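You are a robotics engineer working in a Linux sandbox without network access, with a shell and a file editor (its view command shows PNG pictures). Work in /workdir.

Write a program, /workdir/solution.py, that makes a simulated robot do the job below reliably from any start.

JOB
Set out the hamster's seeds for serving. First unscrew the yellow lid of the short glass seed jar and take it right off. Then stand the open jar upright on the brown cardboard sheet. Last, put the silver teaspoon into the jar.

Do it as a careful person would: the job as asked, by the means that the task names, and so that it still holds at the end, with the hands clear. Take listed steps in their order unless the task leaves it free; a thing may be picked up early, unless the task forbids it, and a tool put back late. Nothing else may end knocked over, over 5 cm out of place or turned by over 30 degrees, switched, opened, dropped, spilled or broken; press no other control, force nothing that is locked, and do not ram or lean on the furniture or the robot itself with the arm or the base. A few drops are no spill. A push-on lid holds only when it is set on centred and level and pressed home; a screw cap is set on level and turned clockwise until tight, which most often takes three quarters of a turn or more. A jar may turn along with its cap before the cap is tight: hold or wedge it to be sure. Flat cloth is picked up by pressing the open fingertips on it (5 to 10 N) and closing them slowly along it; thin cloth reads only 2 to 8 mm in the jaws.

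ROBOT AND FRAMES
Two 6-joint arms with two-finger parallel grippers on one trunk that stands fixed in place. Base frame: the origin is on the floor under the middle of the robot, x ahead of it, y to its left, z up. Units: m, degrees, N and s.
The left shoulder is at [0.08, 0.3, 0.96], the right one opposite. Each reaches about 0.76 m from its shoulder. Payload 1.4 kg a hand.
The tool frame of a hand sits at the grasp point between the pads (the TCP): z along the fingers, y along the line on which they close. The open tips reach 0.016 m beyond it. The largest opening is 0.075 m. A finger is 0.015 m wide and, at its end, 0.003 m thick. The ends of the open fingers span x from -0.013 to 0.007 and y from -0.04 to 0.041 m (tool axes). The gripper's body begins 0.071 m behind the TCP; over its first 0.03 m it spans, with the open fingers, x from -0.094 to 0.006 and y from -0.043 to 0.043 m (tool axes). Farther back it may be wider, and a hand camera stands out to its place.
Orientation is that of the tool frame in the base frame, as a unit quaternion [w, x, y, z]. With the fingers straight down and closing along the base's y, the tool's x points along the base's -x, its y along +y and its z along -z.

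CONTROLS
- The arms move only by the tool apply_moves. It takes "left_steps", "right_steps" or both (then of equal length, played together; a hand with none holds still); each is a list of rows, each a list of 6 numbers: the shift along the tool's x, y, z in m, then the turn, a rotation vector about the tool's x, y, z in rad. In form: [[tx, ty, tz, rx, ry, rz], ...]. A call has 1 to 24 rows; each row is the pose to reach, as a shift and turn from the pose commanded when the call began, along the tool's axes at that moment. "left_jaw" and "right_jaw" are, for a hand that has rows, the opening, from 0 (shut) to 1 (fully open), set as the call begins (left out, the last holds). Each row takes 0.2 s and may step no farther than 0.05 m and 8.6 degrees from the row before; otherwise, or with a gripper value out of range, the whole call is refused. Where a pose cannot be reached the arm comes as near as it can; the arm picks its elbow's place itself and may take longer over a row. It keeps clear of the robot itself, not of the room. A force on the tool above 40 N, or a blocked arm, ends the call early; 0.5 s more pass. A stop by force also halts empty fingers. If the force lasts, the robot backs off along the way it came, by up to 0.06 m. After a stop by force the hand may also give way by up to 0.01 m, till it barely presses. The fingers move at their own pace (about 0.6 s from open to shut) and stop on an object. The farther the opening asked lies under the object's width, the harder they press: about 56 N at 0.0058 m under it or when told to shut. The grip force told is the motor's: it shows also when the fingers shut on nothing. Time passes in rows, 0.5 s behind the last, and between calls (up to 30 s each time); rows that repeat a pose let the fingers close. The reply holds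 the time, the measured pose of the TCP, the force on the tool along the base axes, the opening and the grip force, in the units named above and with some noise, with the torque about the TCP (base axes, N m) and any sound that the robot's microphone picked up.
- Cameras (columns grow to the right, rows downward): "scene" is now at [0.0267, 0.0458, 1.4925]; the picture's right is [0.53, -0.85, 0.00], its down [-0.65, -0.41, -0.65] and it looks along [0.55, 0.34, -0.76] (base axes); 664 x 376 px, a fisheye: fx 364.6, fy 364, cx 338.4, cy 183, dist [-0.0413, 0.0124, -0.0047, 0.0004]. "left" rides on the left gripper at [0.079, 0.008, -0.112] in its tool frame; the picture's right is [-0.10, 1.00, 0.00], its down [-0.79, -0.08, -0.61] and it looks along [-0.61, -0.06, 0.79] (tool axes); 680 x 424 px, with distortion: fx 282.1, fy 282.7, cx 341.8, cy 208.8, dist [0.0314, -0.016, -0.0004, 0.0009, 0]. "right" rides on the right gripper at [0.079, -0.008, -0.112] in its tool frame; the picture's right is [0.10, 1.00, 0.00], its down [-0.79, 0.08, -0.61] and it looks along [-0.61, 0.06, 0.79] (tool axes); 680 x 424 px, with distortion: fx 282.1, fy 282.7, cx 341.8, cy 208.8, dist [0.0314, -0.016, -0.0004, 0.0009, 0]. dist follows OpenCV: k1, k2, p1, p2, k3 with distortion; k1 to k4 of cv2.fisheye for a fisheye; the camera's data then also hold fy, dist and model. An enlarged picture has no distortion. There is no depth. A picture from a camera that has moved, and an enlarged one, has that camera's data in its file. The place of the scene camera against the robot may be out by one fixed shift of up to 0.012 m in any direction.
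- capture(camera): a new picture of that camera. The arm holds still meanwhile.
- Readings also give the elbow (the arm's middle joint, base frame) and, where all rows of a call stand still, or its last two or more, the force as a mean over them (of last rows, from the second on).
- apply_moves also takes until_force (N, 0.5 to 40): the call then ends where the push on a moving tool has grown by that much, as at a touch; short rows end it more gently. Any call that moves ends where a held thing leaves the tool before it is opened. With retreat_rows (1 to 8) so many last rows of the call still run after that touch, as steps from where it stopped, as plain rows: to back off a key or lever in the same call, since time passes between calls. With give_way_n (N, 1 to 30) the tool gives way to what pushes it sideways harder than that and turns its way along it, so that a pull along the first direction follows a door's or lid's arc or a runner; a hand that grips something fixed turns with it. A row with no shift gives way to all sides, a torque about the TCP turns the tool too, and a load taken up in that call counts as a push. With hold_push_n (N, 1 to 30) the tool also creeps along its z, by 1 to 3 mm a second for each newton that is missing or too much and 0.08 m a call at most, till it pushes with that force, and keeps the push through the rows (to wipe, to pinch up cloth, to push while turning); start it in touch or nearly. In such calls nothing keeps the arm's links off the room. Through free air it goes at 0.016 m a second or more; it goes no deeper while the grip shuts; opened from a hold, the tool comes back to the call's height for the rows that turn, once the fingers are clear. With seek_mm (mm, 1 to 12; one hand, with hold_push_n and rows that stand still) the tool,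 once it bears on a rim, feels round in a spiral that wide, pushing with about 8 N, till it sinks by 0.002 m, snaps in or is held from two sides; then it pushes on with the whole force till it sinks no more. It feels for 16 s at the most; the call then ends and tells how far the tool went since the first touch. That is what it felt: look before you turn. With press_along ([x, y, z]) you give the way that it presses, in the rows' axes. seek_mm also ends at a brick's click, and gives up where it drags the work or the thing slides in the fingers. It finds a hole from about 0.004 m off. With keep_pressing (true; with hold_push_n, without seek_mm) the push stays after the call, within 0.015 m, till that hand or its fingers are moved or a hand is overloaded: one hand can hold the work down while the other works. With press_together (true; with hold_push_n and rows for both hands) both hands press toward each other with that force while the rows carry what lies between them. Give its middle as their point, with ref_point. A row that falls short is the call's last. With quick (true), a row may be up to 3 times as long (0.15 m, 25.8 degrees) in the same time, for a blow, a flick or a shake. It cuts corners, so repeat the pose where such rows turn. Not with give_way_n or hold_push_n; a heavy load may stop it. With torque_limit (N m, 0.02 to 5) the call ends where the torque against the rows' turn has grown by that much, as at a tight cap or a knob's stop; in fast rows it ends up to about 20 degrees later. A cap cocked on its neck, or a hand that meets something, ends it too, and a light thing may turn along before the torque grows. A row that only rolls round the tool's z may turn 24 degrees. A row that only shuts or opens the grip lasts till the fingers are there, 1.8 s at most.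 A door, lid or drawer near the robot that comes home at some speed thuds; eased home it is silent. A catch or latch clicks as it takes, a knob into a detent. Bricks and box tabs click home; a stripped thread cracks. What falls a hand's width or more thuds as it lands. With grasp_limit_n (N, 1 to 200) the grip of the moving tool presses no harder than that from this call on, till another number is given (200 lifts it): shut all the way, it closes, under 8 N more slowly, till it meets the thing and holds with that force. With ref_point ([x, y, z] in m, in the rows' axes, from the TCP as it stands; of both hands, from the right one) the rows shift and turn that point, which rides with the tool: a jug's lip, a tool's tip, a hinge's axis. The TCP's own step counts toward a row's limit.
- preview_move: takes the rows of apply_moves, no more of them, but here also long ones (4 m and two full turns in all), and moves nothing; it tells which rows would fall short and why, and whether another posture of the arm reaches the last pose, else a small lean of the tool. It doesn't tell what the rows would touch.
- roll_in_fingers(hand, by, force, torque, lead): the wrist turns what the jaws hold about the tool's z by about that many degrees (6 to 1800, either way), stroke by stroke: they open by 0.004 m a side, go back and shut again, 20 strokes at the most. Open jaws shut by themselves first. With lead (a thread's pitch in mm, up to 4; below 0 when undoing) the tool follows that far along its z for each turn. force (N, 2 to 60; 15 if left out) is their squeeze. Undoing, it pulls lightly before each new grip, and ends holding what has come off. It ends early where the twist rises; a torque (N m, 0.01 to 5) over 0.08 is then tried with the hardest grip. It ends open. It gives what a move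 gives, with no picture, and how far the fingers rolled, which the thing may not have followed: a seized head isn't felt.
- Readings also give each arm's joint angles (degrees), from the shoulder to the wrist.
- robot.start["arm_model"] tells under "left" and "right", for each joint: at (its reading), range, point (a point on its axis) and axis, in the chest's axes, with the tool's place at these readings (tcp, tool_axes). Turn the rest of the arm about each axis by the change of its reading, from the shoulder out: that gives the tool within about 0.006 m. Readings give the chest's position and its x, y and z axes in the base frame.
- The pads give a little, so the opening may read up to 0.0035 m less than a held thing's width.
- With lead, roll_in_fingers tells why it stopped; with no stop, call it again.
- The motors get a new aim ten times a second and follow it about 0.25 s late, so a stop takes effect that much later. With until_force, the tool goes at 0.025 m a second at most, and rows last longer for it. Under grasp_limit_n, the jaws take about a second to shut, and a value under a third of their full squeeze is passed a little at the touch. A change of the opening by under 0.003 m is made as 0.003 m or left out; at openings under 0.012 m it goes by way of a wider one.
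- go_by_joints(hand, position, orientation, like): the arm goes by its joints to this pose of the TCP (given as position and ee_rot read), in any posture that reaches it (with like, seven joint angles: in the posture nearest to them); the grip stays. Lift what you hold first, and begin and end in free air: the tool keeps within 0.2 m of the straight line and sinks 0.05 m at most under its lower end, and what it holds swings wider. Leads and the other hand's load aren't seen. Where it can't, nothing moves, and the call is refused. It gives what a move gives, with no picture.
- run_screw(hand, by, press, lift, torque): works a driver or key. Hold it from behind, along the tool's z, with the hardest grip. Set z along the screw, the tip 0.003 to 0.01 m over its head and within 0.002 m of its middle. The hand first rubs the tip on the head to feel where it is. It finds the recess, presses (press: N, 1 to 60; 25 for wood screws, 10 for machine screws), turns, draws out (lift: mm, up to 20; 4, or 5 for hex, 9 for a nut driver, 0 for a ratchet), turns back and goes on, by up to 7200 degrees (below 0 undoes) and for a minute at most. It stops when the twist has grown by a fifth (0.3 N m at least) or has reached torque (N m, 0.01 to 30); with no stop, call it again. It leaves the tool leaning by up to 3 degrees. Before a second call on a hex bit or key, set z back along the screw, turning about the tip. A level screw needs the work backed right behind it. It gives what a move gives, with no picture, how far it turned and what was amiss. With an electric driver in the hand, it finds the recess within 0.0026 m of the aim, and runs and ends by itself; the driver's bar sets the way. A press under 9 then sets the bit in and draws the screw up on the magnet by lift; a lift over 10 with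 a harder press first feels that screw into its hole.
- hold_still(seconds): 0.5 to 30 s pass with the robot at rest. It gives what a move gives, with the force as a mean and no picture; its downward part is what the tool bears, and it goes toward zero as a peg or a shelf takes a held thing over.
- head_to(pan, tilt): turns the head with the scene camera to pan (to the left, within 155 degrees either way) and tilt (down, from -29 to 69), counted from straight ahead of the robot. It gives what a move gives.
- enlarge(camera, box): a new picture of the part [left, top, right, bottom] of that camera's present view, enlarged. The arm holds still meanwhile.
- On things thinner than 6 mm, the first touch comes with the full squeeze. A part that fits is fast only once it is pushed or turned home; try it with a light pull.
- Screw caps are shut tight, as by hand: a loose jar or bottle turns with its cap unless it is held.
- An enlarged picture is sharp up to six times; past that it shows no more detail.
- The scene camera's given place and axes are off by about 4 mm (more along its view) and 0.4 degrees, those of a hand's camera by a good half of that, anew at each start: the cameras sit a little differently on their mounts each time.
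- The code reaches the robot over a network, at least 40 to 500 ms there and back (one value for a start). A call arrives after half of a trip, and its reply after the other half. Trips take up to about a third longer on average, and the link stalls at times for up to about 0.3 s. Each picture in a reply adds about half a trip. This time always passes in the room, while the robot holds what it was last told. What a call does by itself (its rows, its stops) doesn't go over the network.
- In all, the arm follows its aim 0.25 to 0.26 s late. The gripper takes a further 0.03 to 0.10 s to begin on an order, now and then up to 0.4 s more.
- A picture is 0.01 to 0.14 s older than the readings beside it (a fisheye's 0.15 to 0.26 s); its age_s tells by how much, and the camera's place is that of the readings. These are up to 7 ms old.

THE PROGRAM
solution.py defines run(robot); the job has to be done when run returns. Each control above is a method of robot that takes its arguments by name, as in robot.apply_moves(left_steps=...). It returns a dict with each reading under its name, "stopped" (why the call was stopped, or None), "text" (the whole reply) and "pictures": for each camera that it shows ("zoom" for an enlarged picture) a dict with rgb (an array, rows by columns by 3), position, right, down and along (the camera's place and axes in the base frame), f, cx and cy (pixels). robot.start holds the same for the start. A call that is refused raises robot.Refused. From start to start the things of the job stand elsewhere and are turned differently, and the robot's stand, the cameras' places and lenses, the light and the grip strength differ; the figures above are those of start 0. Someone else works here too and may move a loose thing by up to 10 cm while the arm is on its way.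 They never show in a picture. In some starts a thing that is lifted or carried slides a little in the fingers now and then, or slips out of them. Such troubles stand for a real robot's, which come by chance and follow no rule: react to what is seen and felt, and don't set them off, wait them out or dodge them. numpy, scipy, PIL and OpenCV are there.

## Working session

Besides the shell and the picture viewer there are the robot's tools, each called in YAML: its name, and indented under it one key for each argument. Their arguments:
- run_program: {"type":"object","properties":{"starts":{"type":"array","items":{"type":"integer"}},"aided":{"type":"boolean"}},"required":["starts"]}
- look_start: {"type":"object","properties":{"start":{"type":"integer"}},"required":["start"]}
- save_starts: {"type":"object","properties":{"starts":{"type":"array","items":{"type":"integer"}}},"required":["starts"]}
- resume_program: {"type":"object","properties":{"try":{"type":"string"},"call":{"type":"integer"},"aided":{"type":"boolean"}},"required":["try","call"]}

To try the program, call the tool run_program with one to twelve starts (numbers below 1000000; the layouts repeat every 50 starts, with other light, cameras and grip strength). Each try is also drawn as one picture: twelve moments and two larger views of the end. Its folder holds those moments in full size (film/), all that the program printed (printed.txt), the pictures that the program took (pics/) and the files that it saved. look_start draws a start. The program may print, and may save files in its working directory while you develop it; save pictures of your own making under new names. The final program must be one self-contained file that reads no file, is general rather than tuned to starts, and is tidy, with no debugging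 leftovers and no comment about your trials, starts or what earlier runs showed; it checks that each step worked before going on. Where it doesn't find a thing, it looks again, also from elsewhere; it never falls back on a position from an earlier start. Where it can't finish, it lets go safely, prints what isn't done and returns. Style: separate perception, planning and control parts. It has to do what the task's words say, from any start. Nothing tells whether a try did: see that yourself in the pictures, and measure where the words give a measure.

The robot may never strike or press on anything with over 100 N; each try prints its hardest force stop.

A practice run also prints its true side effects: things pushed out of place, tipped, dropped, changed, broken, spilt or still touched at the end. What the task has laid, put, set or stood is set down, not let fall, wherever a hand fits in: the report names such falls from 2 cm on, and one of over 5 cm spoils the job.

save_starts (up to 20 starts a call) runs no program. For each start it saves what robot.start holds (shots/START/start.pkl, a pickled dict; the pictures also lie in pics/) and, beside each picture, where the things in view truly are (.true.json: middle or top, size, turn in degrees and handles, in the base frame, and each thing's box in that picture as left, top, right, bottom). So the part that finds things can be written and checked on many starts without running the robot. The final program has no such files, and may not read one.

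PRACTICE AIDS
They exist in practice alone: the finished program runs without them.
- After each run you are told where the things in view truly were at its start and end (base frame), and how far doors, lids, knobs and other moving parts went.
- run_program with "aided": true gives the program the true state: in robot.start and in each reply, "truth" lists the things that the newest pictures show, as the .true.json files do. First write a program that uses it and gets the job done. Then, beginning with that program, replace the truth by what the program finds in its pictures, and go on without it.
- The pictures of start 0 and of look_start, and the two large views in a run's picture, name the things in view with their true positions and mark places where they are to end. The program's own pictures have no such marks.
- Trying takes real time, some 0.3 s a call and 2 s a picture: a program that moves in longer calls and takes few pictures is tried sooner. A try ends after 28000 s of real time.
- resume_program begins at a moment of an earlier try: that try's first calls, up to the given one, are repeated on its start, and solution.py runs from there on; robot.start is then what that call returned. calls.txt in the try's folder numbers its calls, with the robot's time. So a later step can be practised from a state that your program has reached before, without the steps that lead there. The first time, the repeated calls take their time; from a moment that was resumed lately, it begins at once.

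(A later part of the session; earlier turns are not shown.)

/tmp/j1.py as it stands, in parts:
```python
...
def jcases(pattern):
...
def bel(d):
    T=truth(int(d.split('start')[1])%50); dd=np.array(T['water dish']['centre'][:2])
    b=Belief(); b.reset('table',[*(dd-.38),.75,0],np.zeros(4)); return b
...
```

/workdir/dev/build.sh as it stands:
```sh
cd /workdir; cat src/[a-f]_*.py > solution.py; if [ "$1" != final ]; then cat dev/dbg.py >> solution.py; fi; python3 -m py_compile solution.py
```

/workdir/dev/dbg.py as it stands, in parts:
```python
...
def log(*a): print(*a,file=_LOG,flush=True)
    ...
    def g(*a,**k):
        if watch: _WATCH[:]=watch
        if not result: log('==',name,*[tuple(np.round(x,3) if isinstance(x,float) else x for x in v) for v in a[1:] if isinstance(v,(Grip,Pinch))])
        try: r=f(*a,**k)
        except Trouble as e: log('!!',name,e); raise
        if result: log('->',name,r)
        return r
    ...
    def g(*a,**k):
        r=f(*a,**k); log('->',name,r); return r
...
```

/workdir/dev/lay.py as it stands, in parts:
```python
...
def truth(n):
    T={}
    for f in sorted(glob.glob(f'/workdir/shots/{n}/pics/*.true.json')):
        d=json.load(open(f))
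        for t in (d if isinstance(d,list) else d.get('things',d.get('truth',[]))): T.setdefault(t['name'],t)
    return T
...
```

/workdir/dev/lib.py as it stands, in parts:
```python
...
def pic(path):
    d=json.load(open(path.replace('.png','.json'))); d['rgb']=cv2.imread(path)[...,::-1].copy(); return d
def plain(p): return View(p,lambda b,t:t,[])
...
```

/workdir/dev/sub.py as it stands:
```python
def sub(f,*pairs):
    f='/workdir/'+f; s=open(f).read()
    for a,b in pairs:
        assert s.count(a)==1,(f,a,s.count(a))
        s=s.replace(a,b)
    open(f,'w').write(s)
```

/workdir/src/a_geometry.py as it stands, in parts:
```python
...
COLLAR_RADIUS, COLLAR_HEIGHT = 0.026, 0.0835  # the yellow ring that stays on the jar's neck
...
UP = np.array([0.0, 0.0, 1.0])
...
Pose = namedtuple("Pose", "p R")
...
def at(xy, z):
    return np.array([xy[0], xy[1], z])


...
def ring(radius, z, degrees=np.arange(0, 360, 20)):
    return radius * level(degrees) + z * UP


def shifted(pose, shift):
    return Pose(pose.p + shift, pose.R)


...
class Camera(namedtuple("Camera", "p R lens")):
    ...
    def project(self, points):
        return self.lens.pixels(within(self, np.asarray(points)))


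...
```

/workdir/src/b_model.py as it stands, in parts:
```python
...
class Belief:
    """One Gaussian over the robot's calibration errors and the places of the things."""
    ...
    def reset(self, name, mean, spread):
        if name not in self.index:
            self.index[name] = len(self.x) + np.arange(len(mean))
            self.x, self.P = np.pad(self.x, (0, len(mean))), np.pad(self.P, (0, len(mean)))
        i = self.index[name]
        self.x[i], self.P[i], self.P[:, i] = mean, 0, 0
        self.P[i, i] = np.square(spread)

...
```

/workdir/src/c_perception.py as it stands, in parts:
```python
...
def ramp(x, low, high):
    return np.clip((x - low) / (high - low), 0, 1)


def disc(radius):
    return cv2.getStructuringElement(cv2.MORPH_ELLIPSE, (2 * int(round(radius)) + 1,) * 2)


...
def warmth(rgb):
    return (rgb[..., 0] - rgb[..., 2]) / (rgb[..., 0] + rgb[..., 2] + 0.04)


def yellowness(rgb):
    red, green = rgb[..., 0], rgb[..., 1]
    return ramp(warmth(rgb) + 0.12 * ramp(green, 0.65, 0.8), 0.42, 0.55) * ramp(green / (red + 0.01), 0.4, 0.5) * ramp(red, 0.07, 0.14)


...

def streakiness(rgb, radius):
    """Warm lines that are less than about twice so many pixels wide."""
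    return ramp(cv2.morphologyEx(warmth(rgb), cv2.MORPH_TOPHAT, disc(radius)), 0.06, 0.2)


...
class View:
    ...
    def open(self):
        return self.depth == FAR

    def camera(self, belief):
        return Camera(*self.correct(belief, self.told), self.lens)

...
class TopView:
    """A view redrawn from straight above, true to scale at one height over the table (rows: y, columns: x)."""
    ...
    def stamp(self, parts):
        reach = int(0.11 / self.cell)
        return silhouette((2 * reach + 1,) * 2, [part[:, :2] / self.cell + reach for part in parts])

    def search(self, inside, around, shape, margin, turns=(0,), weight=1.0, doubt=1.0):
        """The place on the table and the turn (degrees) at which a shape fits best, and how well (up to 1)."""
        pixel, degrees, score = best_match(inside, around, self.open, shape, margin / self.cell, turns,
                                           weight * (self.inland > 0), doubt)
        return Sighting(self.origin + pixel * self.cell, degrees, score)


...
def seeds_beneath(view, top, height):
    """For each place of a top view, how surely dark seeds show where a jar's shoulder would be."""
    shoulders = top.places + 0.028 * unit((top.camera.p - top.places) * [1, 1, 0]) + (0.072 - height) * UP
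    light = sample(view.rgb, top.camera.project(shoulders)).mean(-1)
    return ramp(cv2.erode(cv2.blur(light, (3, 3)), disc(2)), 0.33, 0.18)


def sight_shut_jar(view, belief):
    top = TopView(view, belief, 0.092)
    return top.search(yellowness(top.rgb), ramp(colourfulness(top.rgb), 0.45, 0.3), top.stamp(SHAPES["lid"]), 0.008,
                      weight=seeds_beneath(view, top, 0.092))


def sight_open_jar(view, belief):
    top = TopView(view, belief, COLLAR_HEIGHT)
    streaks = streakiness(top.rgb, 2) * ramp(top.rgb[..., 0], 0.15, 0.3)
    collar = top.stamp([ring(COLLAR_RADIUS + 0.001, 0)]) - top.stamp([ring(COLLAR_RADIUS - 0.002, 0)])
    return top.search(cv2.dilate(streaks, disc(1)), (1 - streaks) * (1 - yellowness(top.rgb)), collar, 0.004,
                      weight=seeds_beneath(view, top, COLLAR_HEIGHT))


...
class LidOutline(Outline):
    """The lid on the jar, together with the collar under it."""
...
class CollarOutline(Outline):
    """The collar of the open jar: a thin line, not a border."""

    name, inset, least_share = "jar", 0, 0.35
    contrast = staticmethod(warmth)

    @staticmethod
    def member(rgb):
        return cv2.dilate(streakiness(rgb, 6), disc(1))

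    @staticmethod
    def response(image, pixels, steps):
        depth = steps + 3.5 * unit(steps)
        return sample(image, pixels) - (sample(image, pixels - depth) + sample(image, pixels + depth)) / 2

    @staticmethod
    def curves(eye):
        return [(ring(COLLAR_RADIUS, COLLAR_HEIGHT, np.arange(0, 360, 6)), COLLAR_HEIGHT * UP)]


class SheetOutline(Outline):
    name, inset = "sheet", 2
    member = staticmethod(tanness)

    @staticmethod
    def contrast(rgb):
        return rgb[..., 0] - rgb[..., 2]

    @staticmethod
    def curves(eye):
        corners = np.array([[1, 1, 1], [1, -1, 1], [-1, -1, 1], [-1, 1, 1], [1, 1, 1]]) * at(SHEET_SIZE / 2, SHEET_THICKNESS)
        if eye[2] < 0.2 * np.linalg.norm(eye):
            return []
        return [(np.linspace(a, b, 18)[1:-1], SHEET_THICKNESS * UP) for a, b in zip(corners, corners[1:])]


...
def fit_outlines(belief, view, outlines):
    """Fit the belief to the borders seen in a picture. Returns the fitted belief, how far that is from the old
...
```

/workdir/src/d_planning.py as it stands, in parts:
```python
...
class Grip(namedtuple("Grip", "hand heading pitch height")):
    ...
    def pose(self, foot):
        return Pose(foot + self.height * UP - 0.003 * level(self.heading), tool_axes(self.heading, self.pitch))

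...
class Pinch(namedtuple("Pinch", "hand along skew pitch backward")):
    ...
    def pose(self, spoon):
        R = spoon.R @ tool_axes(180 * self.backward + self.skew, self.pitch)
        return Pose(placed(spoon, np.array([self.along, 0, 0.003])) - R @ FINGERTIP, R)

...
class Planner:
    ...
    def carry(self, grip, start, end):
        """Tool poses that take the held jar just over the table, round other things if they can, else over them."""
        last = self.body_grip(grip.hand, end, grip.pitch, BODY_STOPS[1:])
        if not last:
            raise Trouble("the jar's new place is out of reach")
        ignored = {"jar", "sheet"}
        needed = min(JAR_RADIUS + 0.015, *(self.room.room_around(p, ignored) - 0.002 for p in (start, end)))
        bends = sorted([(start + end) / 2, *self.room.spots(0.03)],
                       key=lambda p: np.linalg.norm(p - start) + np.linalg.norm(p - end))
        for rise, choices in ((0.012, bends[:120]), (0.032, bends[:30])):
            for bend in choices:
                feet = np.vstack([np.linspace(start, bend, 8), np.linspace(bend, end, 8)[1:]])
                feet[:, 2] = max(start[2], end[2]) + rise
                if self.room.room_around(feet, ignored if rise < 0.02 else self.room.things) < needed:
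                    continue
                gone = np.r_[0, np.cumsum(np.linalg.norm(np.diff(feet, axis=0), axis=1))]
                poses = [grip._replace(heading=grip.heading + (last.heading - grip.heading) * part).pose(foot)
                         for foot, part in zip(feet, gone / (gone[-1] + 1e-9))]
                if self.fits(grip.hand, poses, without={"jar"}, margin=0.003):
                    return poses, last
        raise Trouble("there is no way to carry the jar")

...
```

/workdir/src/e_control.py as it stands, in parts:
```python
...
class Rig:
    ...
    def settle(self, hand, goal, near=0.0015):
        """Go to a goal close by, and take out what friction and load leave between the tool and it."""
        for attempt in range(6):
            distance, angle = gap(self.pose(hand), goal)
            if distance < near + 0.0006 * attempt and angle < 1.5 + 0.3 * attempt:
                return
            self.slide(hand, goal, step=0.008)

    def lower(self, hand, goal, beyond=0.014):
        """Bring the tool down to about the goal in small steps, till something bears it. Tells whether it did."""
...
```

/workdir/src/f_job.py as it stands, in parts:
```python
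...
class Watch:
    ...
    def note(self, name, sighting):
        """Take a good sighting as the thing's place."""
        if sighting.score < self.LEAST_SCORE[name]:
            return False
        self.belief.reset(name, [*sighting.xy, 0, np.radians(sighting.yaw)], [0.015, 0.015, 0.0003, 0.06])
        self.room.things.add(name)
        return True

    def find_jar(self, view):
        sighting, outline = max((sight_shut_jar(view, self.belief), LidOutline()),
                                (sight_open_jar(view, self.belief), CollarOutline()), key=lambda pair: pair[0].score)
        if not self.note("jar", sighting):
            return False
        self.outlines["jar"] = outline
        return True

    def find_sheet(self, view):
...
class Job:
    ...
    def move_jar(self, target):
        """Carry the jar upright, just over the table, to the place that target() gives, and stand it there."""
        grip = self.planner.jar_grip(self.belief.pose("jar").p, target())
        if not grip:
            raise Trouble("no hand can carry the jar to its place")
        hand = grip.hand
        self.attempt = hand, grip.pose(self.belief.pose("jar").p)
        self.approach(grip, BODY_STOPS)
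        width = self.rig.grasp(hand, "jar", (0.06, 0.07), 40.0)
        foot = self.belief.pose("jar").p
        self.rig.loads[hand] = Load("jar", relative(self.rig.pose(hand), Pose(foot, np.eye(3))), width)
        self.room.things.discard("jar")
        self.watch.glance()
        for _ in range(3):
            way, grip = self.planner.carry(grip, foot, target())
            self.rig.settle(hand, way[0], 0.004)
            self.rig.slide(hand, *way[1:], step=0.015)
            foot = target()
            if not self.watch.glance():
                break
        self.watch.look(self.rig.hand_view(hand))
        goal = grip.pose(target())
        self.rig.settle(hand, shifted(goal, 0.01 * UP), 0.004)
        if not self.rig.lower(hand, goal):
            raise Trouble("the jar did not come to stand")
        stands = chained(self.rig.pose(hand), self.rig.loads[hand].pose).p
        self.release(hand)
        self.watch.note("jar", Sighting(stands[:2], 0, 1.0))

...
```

```bash
cd /workdir; cat dev/dbg.py; cat /tmp/j1.py; cat dev/sum.py; cat dev/lib.py; ls runs | tail -30
```

```text
# ---- development hooks
import time as _time, traceback as _tb
np.set_printoptions(precision=4, suppress=True, linewidth=200)
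_LOG=open('log.txt','w'); _N=[0]; _T={}; _J=[None]
_KEY={'jar':'seed jar','lid':'seed jar lid','sheet':'cardboard offcut','spoon':'teaspoon'}
_WATCH=['jar','lid']
def log(*a): print(*a,file=_LOG,flush=True)
def mm(v): return '['+' '.join(f'{x*1000:.0f}' for x in v)+']'
def draw(view,b,outs,tag=''):
    im=np.clip(view.rgb*220,0,255).astype(np.uint8); cam=view.camera(b)
    e=cv2.morphologyEx((view.open<.5).astype(np.uint8),cv2.MORPH_GRADIENT,np.ones((2,2),np.uint8))>0; im[e]=(0,160,0)
    for o in outs:
        for u in o.trace(b,cam)[1]: cv2.circle(im,tuple(int(round(v)) for v in np.clip(u,-9,2000)),1,(255,0,0),-1)
    cv2.imwrite(f'v{_N[0]:03d}_{tag}.jpg',im[...,::-1])
_call=Rig.call
_STD=('time_s','left_','right_','chest','head pan')
def _logged(self,name,**k):
    _N[0]+=1
    r=_call(self,name,**k)
    for t in r.get('truth',[]): _T[t['name']]=t
    h='left' if ('left_steps' in k or k.get('hand')=='left') else 'right'
    o={a:(len(v) if a.endswith('steps') else v) for a,v in k.items()}
    if 'left_position' in r:
        extra=[l[:150] for l in r['text'].split('\n') if not l.startswith(_STD) and 'joints allow' not in l and 'stops so far' not in l]
        tr=' '.join(f"{n}{mm(t['centre'])}y{t['yaw']:.0f}t{t['tilt']}" for n in _WATCH for t in r.get('truth',[]) if t['name']==_KEY[n] and 'yaw' in t)
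        o=' '.join(f"{a.replace('_steps','').replace('grasp_limit_n','gl').replace('left','L').replace('right','R')}={v if not isinstance(v,float) else round(v,2)}" for a,v in o.items())
        P=self.pose(h)
        log(f" #{_N[0]} {r['time_s']:.0f}s{name.replace('apply_moves','')} {o} p{mm(P.p)} d{mm(P.p-self.reading(h).p)} h{heading_of(np.cross(P.R[:,1],UP)):.0f} F{np.round(r[h+'_contact_force']).astype(int).tolist()} T{r[h+'_torque'][2]} w{r[h+'_grip_width']*1000:.1f}".replace(', ',' '),tr,r['stopped'] or '',extra or '')
    return r
Rig.call=_logged
def _err(b,name):
    t=_T.get(_KEY[name])
    return f"{name}{mm(b[name][:2])}"+(f" err{mm(b[name][:2]-t['centre'][:2])}" if t else '')
_look=Watch.look
def _look2(self,view):
    outs=[o for name,o in self.outlines.items() if name in self.room.things]+self.edges
    g,s,sh=fit_outlines(self.belief,view,outs)
    r=_look(self,view)
    draw(view,self.belief,outs,view.names[0].split()[0])
    log(f"look#{_N[0]} {view.names[0].split()[0]} s{s:.1f}",' '.join(f'{o.name}{v:.2f}' for o,v in sh.items()),_err(self.belief,'jar') if 'jar' in self.belief else '','' if all(r.values()) else r)
    return r
Watch.look=_look2
_note=Watch.note
def _note2(self,name,s):
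    t=_T.get(_KEY[name])
    log(f"note {name} {mm(s.xy)} y{s.yaw:.0f} score {s.score:.2f}",f"err{mm(s.xy-t['centre'][:2])} y{t['yaw']:.0f}" if t and 'yaw' in t else '')
    return _note(self,name,s)
Watch.note=_note2
_ms=Watch.measure_spoon
def _ms2(self,view,reach,least):
    P=lambda: {h:self.rig.pose(h).p for h in HANDS}; a=P(); s0=self.belief['spoon'].copy()
    r=_ms(self,view,reach,least); c=P(); h=view.names[0].split()[0]
    im=np.clip(view.rgb*220,0,255).astype(np.uint8)
    for part in SHAPES['spoon']:
        for u in view.camera(self.belief).project(placed(self.belief.pose('spoon'),part)): cv2.circle(im,tuple(int(round(v)) for v in np.clip(u,-9,2000)),1,(255,0,0),-1)
    cv2.imwrite(f'v{_N[0]:03d}_{h}.jpg',im[...,::-1])
    log(f"spoon#{_N[0]} {h} score {r:.2f}",_err(self.belief,'spoon'),f"y{np.degrees(self.belief['spoon'][3]):.0f} moved{mm(self.belief['spoon'][:2]-s0[:2])}",f"hand{mm(c[h]-a[h])}" if h in a else '')
    return r
Watch.measure_spoon=_ms2
def _trace(cls,name,watch=None,result=False):
    f=getattr(cls,name)
    def g(*a,**k):
        if watch: _WATCH[:]=watch
        if not result: log('==',name,*[tuple(np.round(x,3) if isinstance(x,float) else x for x in v) for v in a[1:] if isinstance(v,(Grip,Pinch))])
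        try: r=f(*a,**k)
        except Trouble as e: log('!!',name,e); raise
        if result: log('->',name,r)
        return r
    setattr(cls,name,g)
for _n,_w in(('withdraw',None),('approach',None),('move_jar',['jar']),('open_jar',['jar','lid']),('unscrew',None),('lay_down',None),('take_spoon',['spoon']),('move_spoon',None),('serve_spoon',None),('aim_spoon',['jar','spoon']),('release',None)):
    _trace(Job,_n,_w)
_trace(Watch,'survey'); _trace(Watch,'glance',result=True); _trace(Rig,'lower',result=True)
_op=Planner.opening
def _op2(self,foot):
    r=_op(self,foot); log('   plan at',mm(foot[:2]),'inland',mm(within(self.belief.pose('table'),foot)[:2]),r and (r.hold.heading,r.lid_grip.pitch,int(r.first),int(r.last))); return r
Planner.opening=_op2
def _res(name):
    f=globals()[name]
    def g(*a,**k):
        r=f(*a,**k); log('->',name,r); return r
    globals()[name]=g
for _n in('sight_spoon_aloft','handle_over_jar'): _res(_n)
Job.ROUNDS=9
_run=run
def run(robot):
    for t in robot.start.get('truth',[]): _T[t['name']]=t
    try: _run(robot)
    except Exception: log(_tb.format_exc()); raise
exec(open('/workdir/dev/lib.py').read()); import re
sys.path.insert(0,'dev'); from lay import truth
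def jcases(pattern):
  for d in sorted(glob.glob(f'/workdir/runs/{pattern}')):
    L=open(d+'/log.txt').read().split('\n'); opened=False; seen=set()
    zs=sorted(glob.glob(d+'/pics/*zoom.png'))
    calls=[l for l in open(d+'/calls.txt')]
    zi=[int(l.split()[0].strip(':.')) for l in calls if 'enlarge' in l]
    for i,l in enumerate(L):
        if l.startswith('== lay_down'): opened=True
        if l.startswith('== survey') and opened:
            m=re.match(r'note jar \[(-?\d+) (-?\d+)\].*err\[(-?\d+) (-?\d+)\]',L[i+1]); n=[re.match(r'look#(\d+)',x) for x in L[i:i+6]]; n=[x for x in n if x]
            if not m or not n: continue
            xy=(np.array([int(m[1]),int(m[2])])-[int(m[3]),int(m[4])])/1000
            if tuple(np.round(xy,2)) in seen: continue
            seen.add(tuple(np.round(xy,2)))
            yield d,zs[zi.index(int(n[0][1]))],xy
def bel(d):
    T=truth(int(d.split('start')[1])%50); dd=np.array(T['water dish']['centre'][:2])
    b=Belief(); b.reset('table',[*(dd-.38),.75,0],np.zeros(4)); return b
if __name__=='__main__':
  ims=[]
  for d,f,xy in jcases('01[134]*'):
    v=plain(pic(f)); b=bel(d); s=sight_open_jar(v,b); s2=sight_shut_jar(v,b)
    print(d[-11:],f[-12:],np.round((s.xy-xy)*1000),round(s.score,2),round(s2.score,2))
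    u=v.camera(b).project(at(xy,.82)).astype(int); ims.append(cv2.resize(np.clip(v.rgb[u[1]-55:u[1]+55,u[0]-45:u[0]+45]*220,0,255).astype(np.uint8),None,fx=2,fy=2,interpolation=cv2.INTER_CUBIC))
  while len(ims)%9: ims.append(ims[0]*0)
  cv2.imwrite('/tmp/m.jpg',np.vstack([np.hstack(ims[i:i+9]) for i in range(0,len(ims),9)])[...,::-1])
  for d,f,xy in list(jcases('01[134]*'))[::3]:
    v=plain(pic(f)); b=bel(d); s2=sight_shut_jar(v,b); T=truth(int(d.split('start')[1])%50)
    print(d[-11:],np.round(s2.xy*1000),round(s2.score,2),xy,[ (k,np.round(t['centre'],2)) for k,t in T.items() if 'bottle' in k][:1])
import sys,glob,re,os
for d in sorted(glob.glob(f'/workdir/runs/{sys.argv[1]}_*'),key=lambda s:int(s.split('start')[1])):
    L=open(d+'/log.txt').read().split('\n')
    steps=[l.split()[1] for l in L if l.startswith('== ') and l.split()[1] in('move_jar','open_jar','move_spoon','serve_spoon')]
    print(os.path.basename(d),' '.join(s.replace('_jar','J').replace('_spoon','S') for s in steps),'| strokes',sum('L_jaw=0.93' in l for l in L)+1,
      '|',' '.join(re.sub(r'.*?(aloft|over_jar).*?(0\.\d\d|1\.0).*',r'\1\2',l) for l in L if l.startswith('-> sight_sp') or l.startswith('-> handle')),
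      '| spoon',' '.join(l.split('score ')[1][:4] for l in L if l.startswith('spoon#')))
    last=''
    for i,l in enumerate(L):
        if l.startswith('!!'):
            m=' '.join(l.split()[2:])
            if m!=last or not L[i-1].startswith('!!'): print('    line',i+1,l[:140])
            last=m
        elif 'Traceback' in l or 'Error' in l or (l.startswith(' #') and 'stopped' in l): print('    line',i+1,l[:170])
import glob, pickle, json, sys
for f in sorted(glob.glob('/workdir/src/[a-f]_*.py')): exec(compile(open(f).read(),f,'exec'))
np.set_printoptions(precision=4, suppress=True, linewidth=200)
def pic(path):
    d=json.load(open(path.replace('.png','.json'))); d['rgb']=cv2.imread(path)[...,::-1].copy(); return d
def plain(p): return View(p,lambda b,t:t,[])
def hit(cam,u,z):
    d=cam.R@np.r_[(np.array(u)-cam.lens.centre)/cam.lens.focal,1]; return cam.p+d*(z-cam.p[2])/d[2]
013_start0
013_start1
013_start2
013_start3
013_start4
013_start6
014_start10
014_start11
014_start12
014_start13
014_start14
014_start7
014_start8
014_start9
015_start0
015_start1
015_start14
015_start15
015_start16
015_start17
015_start8
015_start9
016_start0
016_start18
016_start19
016_start20
016_start21
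016_start22
016_start23
016_start24
```

```bash
cd /workdir; cat > /tmp/j4.py <<'E'
exec(open('/tmp/j1.py').read().split("if __name__")[0])
ims=[]
for d,f,xy in jcases('01[13456]*'):
    v=plain(pic(f)); b=bel(d); s=sight_open_jar(v,b); s2=sight_shut_jar(v,b)
    print(d[-11:],f[-12:],np.round((s.xy-xy)*1000),round(s.score,2),round(s2.score,2))
    u=v.camera(b).project(at(xy,.82)).astype(int); 
    P=np.pad(v.rgb,((80,80),(80,80),(0,0))); u=u+80
    im=cv2.resize(np.clip(P[u[1]-55:u[1]+55,u[0]-45:u[0]+45]*220,0,255).astype(np.uint8),None,fx=2,fy=2,interpolation=cv2.INTER_CUBIC)
    cv2.putText(im,f"{d.split('start')[1]} {s.score:.2f}/{s2.score:.2f}",(2,14),0,.5,(255,0,0),1); ims.append(im)
while len(ims)%10: ims.append(ims[0]*0)
cv2.imwrite('/tmp/m.jpg',np.vstack([np.hstack(ims[i:i+10]) for i in range(0,len(ims),10)])[...,::-1])
E
python3 /tmp/j4.py | head -80
```

```text
/011_start5 098_zoom.png [ 3. -3.] 0.84 0.33
/011_start5 136_zoom.png [ 7. -6.] 0.8 0.38
/013_start0 131_zoom.png [-7.  7.] 0.83 0.23
/013_start0 167_zoom.png [-2.  8.] 0.85 0.27
/013_start1 091_zoom.png [4. 2.] 0.87 0.32
/013_start1 126_zoom.png [4. 0.] 0.81 0.24
/013_start2 143_zoom.png [ 1. -7.] 0.93 0.22
/013_start2 180_zoom.png [ 1. -9.] 0.89 0.24
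/013_start3 134_zoom.png [-4. -4.] 0.81 0.25
/013_start3 168_zoom.png [ 0. -3.] 0.83 0.25
/013_start4 095_zoom.png [-7.  5.] 0.94 0.31
/013_start4 129_zoom.png [-3.  6.] 0.88 0.72
/013_start6 038_zoom.png [ 74. 111.] 0.19 0.92
/013_start6 075_zoom.png [209. 127.] 0.19 0.95
/013_start6 201_zoom.png [  8. -10.] 0.84 0.4
014_start10 140_zoom.png [-15.  14.] 0.84 0.28
014_start10 172_zoom.png [-15.   7.] 0.77 0.24
014_start11 124_zoom.png [-1. -9.] 0.9 0.19
014_start11 156_zoom.png [ 2. -7.] 0.88 0.18
014_start12 127_zoom.png [-13.  -8.] 0.91 0.22
014_start12 161_zoom.png [-12. -11.] 0.9 0.22
014_start13 133_zoom.png [-3. -6.] 0.88 0.16
014_start13 171_zoom.png [ 1. -6.] 0.86 0.21
014_start14 149_zoom.png [-2. 13.] 0.85 0.19
014_start14 182_zoom.png [ 1. 12.] 0.78 0.19
/014_start7 158_zoom.png [-8. -2.] 0.9 0.2
/014_start7 191_zoom.png [-5. -6.] 0.88 0.2
/014_start8 132_zoom.png [-14.   4.] 0.86 0.19
/014_start8 168_zoom.png [-10.   0.] 0.82 0.2
/014_start9 134_zoom.png [-1.  8.] 0.81 0.2
/014_start9 170_zoom.png [3. 5.] 0.86 0.23
/015_start1 095_zoom.png [4. 2.] 0.88 0.36
/015_start1 129_zoom.png [4. 1.] 0.81 0.32
015_start14 152_zoom.png [-1. 14.] 0.86 0.19
015_start14 184_zoom.png [ 1. 11.] 0.8 0.19
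015_start15 179_zoom.png [ 2. 14.] 0.91 0.17
015_start15 212_zoom.png [ 3. 14.] 0.88 0.19
015_start16 107_zoom.png [ 8. 11.] 0.87 0.19
015_start16 142_zoom.png [ 9. 12.] 0.85 0.19
015_start17 190_zoom.png [-13.  -5.] 0.85 0.22
015_start17 226_zoom.png [-8. -6.] 0.79 0.23
/015_start8 167_zoom.png [-14.   3.] 0.87 0.2
/015_start8 200_zoom.png [-11.   0.] 0.78 0.2
/015_start9 103_zoom.png [-2.  8.] 0.8 0.19
/015_start9 137_zoom.png [3. 6.] 0.81 0.15
/016_start0 139_zoom.png [-6.  9.] 0.8 0.31
/016_start0 175_zoom.png [-2.  9.] 0.85 0.28
016_start18 147_zoom.png [-3. 10.] 0.87 0.28
016_start18 183_zoom.png [2. 4.] 0.78 0.36
016_start19 178_zoom.png [-10.  11.] 0.88 0.2Traceback (most recent call last):
  File "/tmp/j4.py", line 3, in <module>
    for d,f,xy in jcases('01[13456]*'):
                  ~~~~~~^^^^^^^^^^^^^^
  File "<string>", line 17, in jcases
ValueError: 184 is not in list
```

View /tmp/m.jpg

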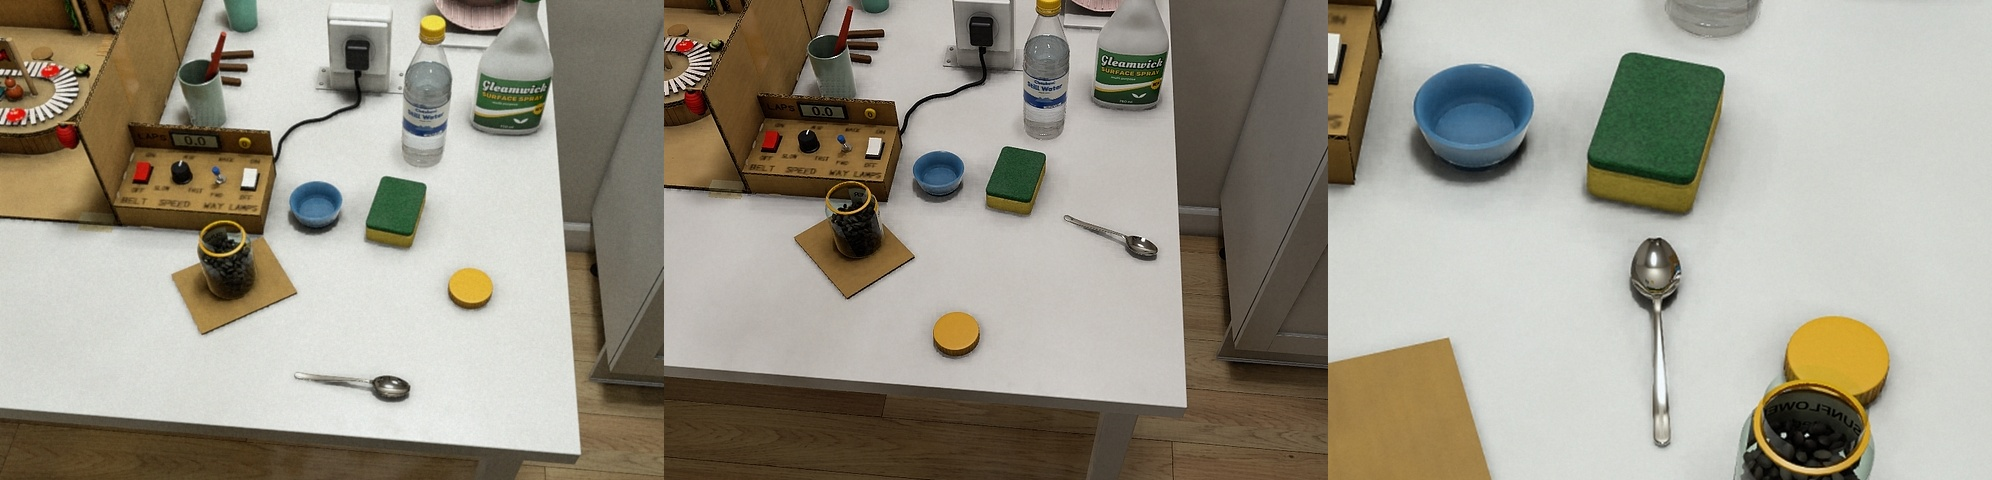

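```bash
cd /workdir; head -12 runs/016_start19/calls.txt | cut -c1-140; cat > /tmp/jc.py <<'E'
exec(open('/workdir/dev/lib.py').read()); import re
sys.path.insert(0,'/workdir/dev'); from lay import truth
def bel(d):
    T=truth(int(d.split('start')[1])%50); dd=np.array(T['water dish']['centre'][:2])
    b=Belief(); b.reset('table',[*(dd-.38),.75,0],np.zeros(4)); return b
def jcases(pattern):
  """survey overview pictures: dir, file, true xy, is open"""
  for d in sorted(glob.glob(f'/workdir/runs/{pattern}')):
    if not glob.glob(d+'/calls.txt'): continue
    L=open(d+'/log.txt').read().split('\n'); opened=False; seen=set(); n=0
    zs=sorted(glob.glob(d+'/pics/*zoom.png'))
    zi=[int(l.split()[0].strip(':.')) for l in open(d+'/calls.txt') if 'enlarge' in l]
    for i,l in enumerate(L):
        m=re.match(r'(?: |look|spoon)#(\d+)',l)
        if m: n=int(m[1])
        if l.startswith('== unscrew'): pend=True
        if l.startswith('== lay_down') and any(x.startswith('== unscrew') for x in L[:i]): opened=True
        if l.startswith('== survey'):
            ms=[re.match(r'note jar \[(-?\d+) (-?\d+)\].*err\[(-?\d+) (-?\d+)\]',x) for x in L[i+1:i+3]]; ms=[m for m in ms if m]
            if not ms: continue
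            m=ms[0]; xy=(np.array([int(m[1]),int(m[2])])-[int(m[3]),int(m[4])])/1000
            key=(*np.round(xy,2),opened)
            if key in seen: continue
            seen.add(key)
            k=[j for j,z in enumerate(zi) if z>n]
            if k and k[0]<len(zs): yield d,zs[k[0]],xy,opened
if __name__=='__main__':
    C=list(jcases('01[13456]*')); pickle.dump(C,open('/tmp/jc.pkl','wb')); print(len(C),sum(c[3] for c in C))
E
python3 /tmp/jc.py
cat > /tmp/j4.py <<'E'
exec(open('/tmp/jc.py').read().split("if __name__")[0])
ims=[]
for d,f,xy,op in pickle.load(open('/tmp/jc.pkl','rb')):
    if not op or d.split('/')[-1][:3] not in('016','013'): continue
    v=plain(pic(f)); b=bel(d)
    u=v.camera(b).project(at(xy,.81)).astype(int); 
    P=np.pad(v.rgb,((80,80),(80,80),(0,0))); u=u+80
    im=cv2.resize(np.clip(P[u[1]-55:u[1]+55,u[0]-45:u[0]+45]*220,0,255).astype(np.uint8),None,fx=2,fy=2,interpolation=cv2.INTER_CUBIC)
    cv2.putText(im,f"{d.split('start')[1]}",(2,14),0,.5,(255,0,0),1); ims.append(im)
while len(ims)%10: ims.append(ims[0]*0)
cv2.imwrite('/tmp/m.jpg',np.vstack([np.hstack(ims[i:i+10]) for i in range(0,len(ims),10)])[...,::-1])
E
python3 /tmp/j4.py
```

```text
1 2.4 s apply_moves
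2 4.6 s apply_moves
3 6.0 s head_to
4 6.0 s capture
5 6.2 s capture
6 6.3 s enlarge
7 7.2 s enlarge
8 8.5 s enlarge
9 14.7 s apply_moves
10 14.7 s capture
11 16.5 s apply_moves
12 16.6 s capture
120 61
```

View /tmp/m.jpg

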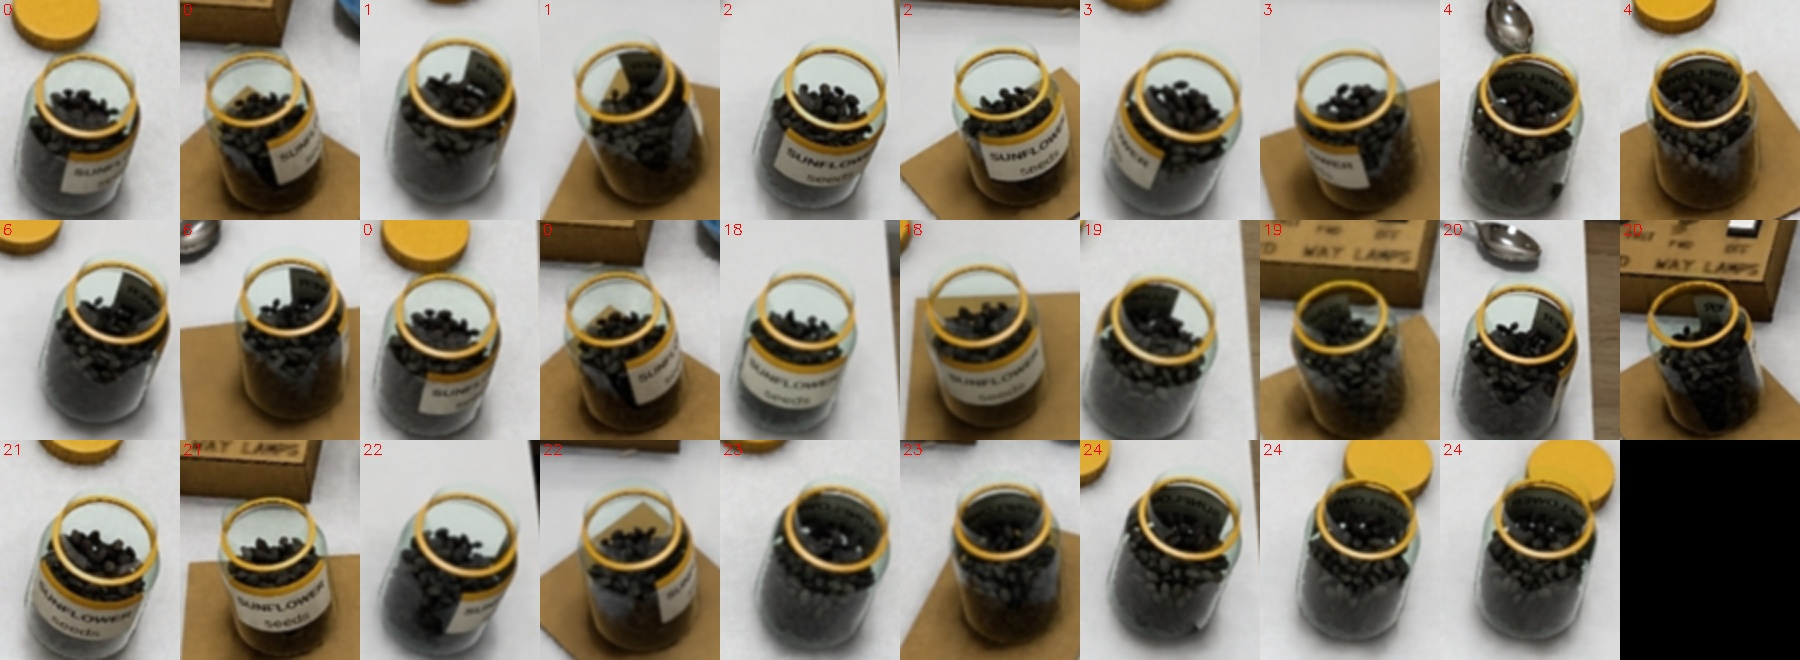

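```bash
cd /workdir; cat > /tmp/j5.py <<'E'
exec(open('/tmp/jc.py').read().split("if __name__")[0])
from multiprocessing import Pool
def streak2(rgb,radius,lo=.05,hi=.16):
    return ramp(cv2.morphologyEx(rgb[...,0]-rgb[...,2], cv2.MORPH_TOPHAT, disc(radius)), lo, hi)
def open2(view, belief,lo,hi,wb):
    top = TopView(view, belief, COLLAR_HEIGHT)
    streaks = streak2(top.rgb, 2,lo,hi)
    collar = top.stamp([ring(COLLAR_RADIUS + 0.001, 0)]) - top.stamp([ring(COLLAR_RADIUS - 0.002, 0)])
    return top.search(cv2.dilate(streaks, disc(1)), (1 - wb*streaks), collar, 0.004, weight=seeds_beneath(view, top, COLLAR_HEIGHT))
def f(c):
    d,p,xy,op=c; v=plain(pic(p)); b=bel(d); o=[]
    for s in (sight_shut_jar(v,b),sight_open_jar(v,b),open2(v,b,.05,.16,1),open2(v,b,.04,.12,1),open2(v,b,.05,.16,.6)):
        o+= [np.linalg.norm(s.xy-xy),s.score]
    return o
C=pickle.load(open('/tmp/jc.pkl','rb'))
R=np.array(Pool(8).map(f,C)); op=np.array([c[3] for c in C])
for k,n in enumerate(['shut','open','o2a','o2b','o2c']):
    e,s=R[:,2*k],R[:,2*k+1]
    print(n,'open cases: wrong',int((e[op]>.025).sum()),np.round(np.sort(s[op])[[0,1,2,3,5,10,30,-5,-3,-2,-1]],2),'| shut cases: wrong',int((e[~op]>.025).sum()),np.round(np.sort(s[~op])[[0,1,2,3,30,-3,-2,-1]],2))
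for c,r in zip(C,R):
    if (c[3] and (r[5]<.7 or r[4]>.025)) or (not c[3] and (r[1]<.75 or r[5]>.5)): print(c[0][-11:],c[1][-12:],c[3],np.round(r,2))
E
nproc; time python3 /tmp/j5.py
```

```text
2
shut open cases: wrong 61 [0.15 0.16 0.17 0.18 0.19 0.19 0.23 0.62 0.65 0.72 0.73] | shut cases: wrong 0 [0.78 0.82 0.85 0.86 0.91 0.97 0.97 0.97]
open open cases: wrong 0 [0.26 0.39 0.52 0.61 0.77 0.79 0.85 0.92 0.93 0.93 0.94] | shut cases: wrong 59 [0.19 0.19 0.19 0.19 0.29 0.34 0.34 0.34]
o2a open cases: wrong 0 [0.81 0.87 0.93 0.94 0.95 0.97 0.99 1.   1.   1.   1.  ] | shut cases: wrong 59 [0.18 0.19 0.19 0.19 0.28 0.3  0.3  0.3 ]
o2b open cases: wrong 0 [0.82 0.88 0.91 0.92 0.93 0.96 0.98 1.   1.   1.   1.  ] | shut cases: wrong 59 [0.19 0.19 0.2  0.2  0.29 0.31 0.31 0.31]
o2c open cases: wrong 0 [0.81 0.87 0.96 0.96 0.96 0.98 0.99 1.   1.   1.   1.  ] | shut cases: wrong 59 [0.19 0.2  0.2  0.2  0.31 0.35 0.35 0.35]
real	0m19.570s
user	0m35.841s
sys	0m2.619s
```

```bash
cd /workdir; cat > /tmp/e.py <<'E'
exec(open('dev/sub.py').read())
sub('src/c_perception.py',
('''def streakiness(rgb, radius):
    """Warm lines that are less than about twice so many pixels wide."""
    return ramp(cv2.morphologyEx(warmth(rgb), cv2.MORPH_TOPHAT, disc(radius)), 0.06, 0.2)
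''','''def glow(rgb):
    return rgb[..., 0] - rgb[..., 2]


def streakiness(rgb, radius):
    """Bright warm lines that are less than about twice so many pixels wide."""
    return ramp(cv2.morphologyEx(glow(rgb), cv2.MORPH_TOPHAT, disc(radius)), 0.05, 0.16)
'''),
('''    streaks = streakiness(top.rgb, 2) * ramp(top.rgb[..., 0], 0.15, 0.3)
''','''    streaks = streakiness(top.rgb, 2)
'''),
('''(1 - streaks) * (1 - yellowness(top.rgb)), collar, 0.004,''','''1 - streaks, collar, 0.004,'''),
('''    contrast = staticmethod(warmth)
''','''    contrast = staticmethod(glow)
'''),
('''    member = staticmethod(tanness)

    @staticmethod
    def contrast(rgb):
        return rgb[..., 0] - rgb[..., 2]
''','''    member, contrast = staticmethod(tanness), staticmethod(glow)
'''))
sub('src/f_job.py',
('''        sighting, outline = max((sight_shut_jar(view, self.belief), LidOutline()),
                                (sight_open_jar(view, self.belief), CollarOutline()), key=lambda pair: pair[0].score)
        if not self.note("jar", sighting):
            return False
        self.outlines["jar"] = outline
        return True
''','''        """Find the jar, shut or open; in doubt it is taken to be as it was."""
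        shut, opened = sight_shut_jar(view, self.belief), sight_open_jar(view, self.belief)
        is_open = opened.score - shut.score > (-0.25 if self.jar_is_open else 0.1)
        if not self.note("jar", opened if is_open else shut):
            return False
        self.outlines["jar"] = CollarOutline() if is_open else LidOutline()
        return True
'''),
('''        self.rig.settle(hand, shifted(goal, 0.01 * UP), 0.004)
        if not self.rig.lower(hand, goal):''','''        self.rig.settle(hand, Pose(at(goal.p, self.rig.pose(hand).p[2]), goal.R), 0.004)
        if not self.rig.lower(hand, goal):'''))
sub('src/d_planning.py',('(0.032, bends[:30])','(0.026, bends[:30])'))
E
python3 /tmp/e.py
cat > /tmp/j6.py <<'E'
exec(open('/tmp/jc.py').read().split("if __name__")[0])
from multiprocessing import Pool
def f(c):
    d,p,xy,op=c; v=plain(pic(p)); b=bel(d); s=sight_open_jar(v,b)
    b.reset('jar',[*s.xy,0,0],[.015,.015,.003,.06]); g,su,sh=fit_outlines(b,v,[CollarOutline()])
    return [list(sh.values())[0],su,np.linalg.norm(g['jar'][:2]-s.xy)*1000]
C=[c for c in pickle.load(open('/tmp/jc.pkl','rb')) if c[3]]
R=np.array(Pool(2).map(f,C)); print(np.round(np.sort(R[:,0])[[0,1,2,3,10,30]],2),np.round(np.sort(R[:,2])[-5:],1))
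E
python3 /tmp/j6.py; sh dev/build.sh; ls runs/015_start17; grep -il "fall" runs/01[56]*/*.txt | head
```

```text
[0.83 0.88 1.   1.   1.   1.  ] [2.4 2.5 2.6 2.7 2.7]
calls.txt
film
film.png
log.txt
pics
printed.txt
solution.py
v006_scene.jpg
v007_scene.jpg
v008_scene.jpg
v010_right.jpg
v012_right.jpg
v014_right.jpg
v019_scene.jpg
v024_scene.jpg
v025_right.jpg
v036_scene.jpg
v037_scene.jpg
v038_scene.jpg
v040_right.jpg
v042_right.jpg
v044_right.jpg
v048_scene.jpg
v052_scene.jpg
v053_right.jpg
v062_scene.jpg
v063_scene.jpg
v064_scene.jpg
v066_right.jpg
v068_right.jpg
v070_right.jpg
v077_scene.jpg
v080_left.jpg
v082_left.jpg
v084_left.jpg
v142_scene.jpg
v159_scene.jpg
v160_scene.jpg
v161_scene.jpg
v164_left.jpg
v166_left.jpg
v168_left.jpg
v172_scene.jpg
v179_scene.jpg
v180_left.jpg
v192_scene.jpg
v193_scene.jpg
v194_scene.jpg
v198_left.jpg
v201_left.jpg
v205_scene.jpg
v206_scene.jpg
v207_scene.jpg
v211_right.jpg
v215_right.jpg
v232_scene.jpg
v233_scene.jpg
v235_scene.jpg
v238_left.jpg
v240_scene.jpg
v242_left.jpg
v245_right.jpg
v248_right.jpg
```

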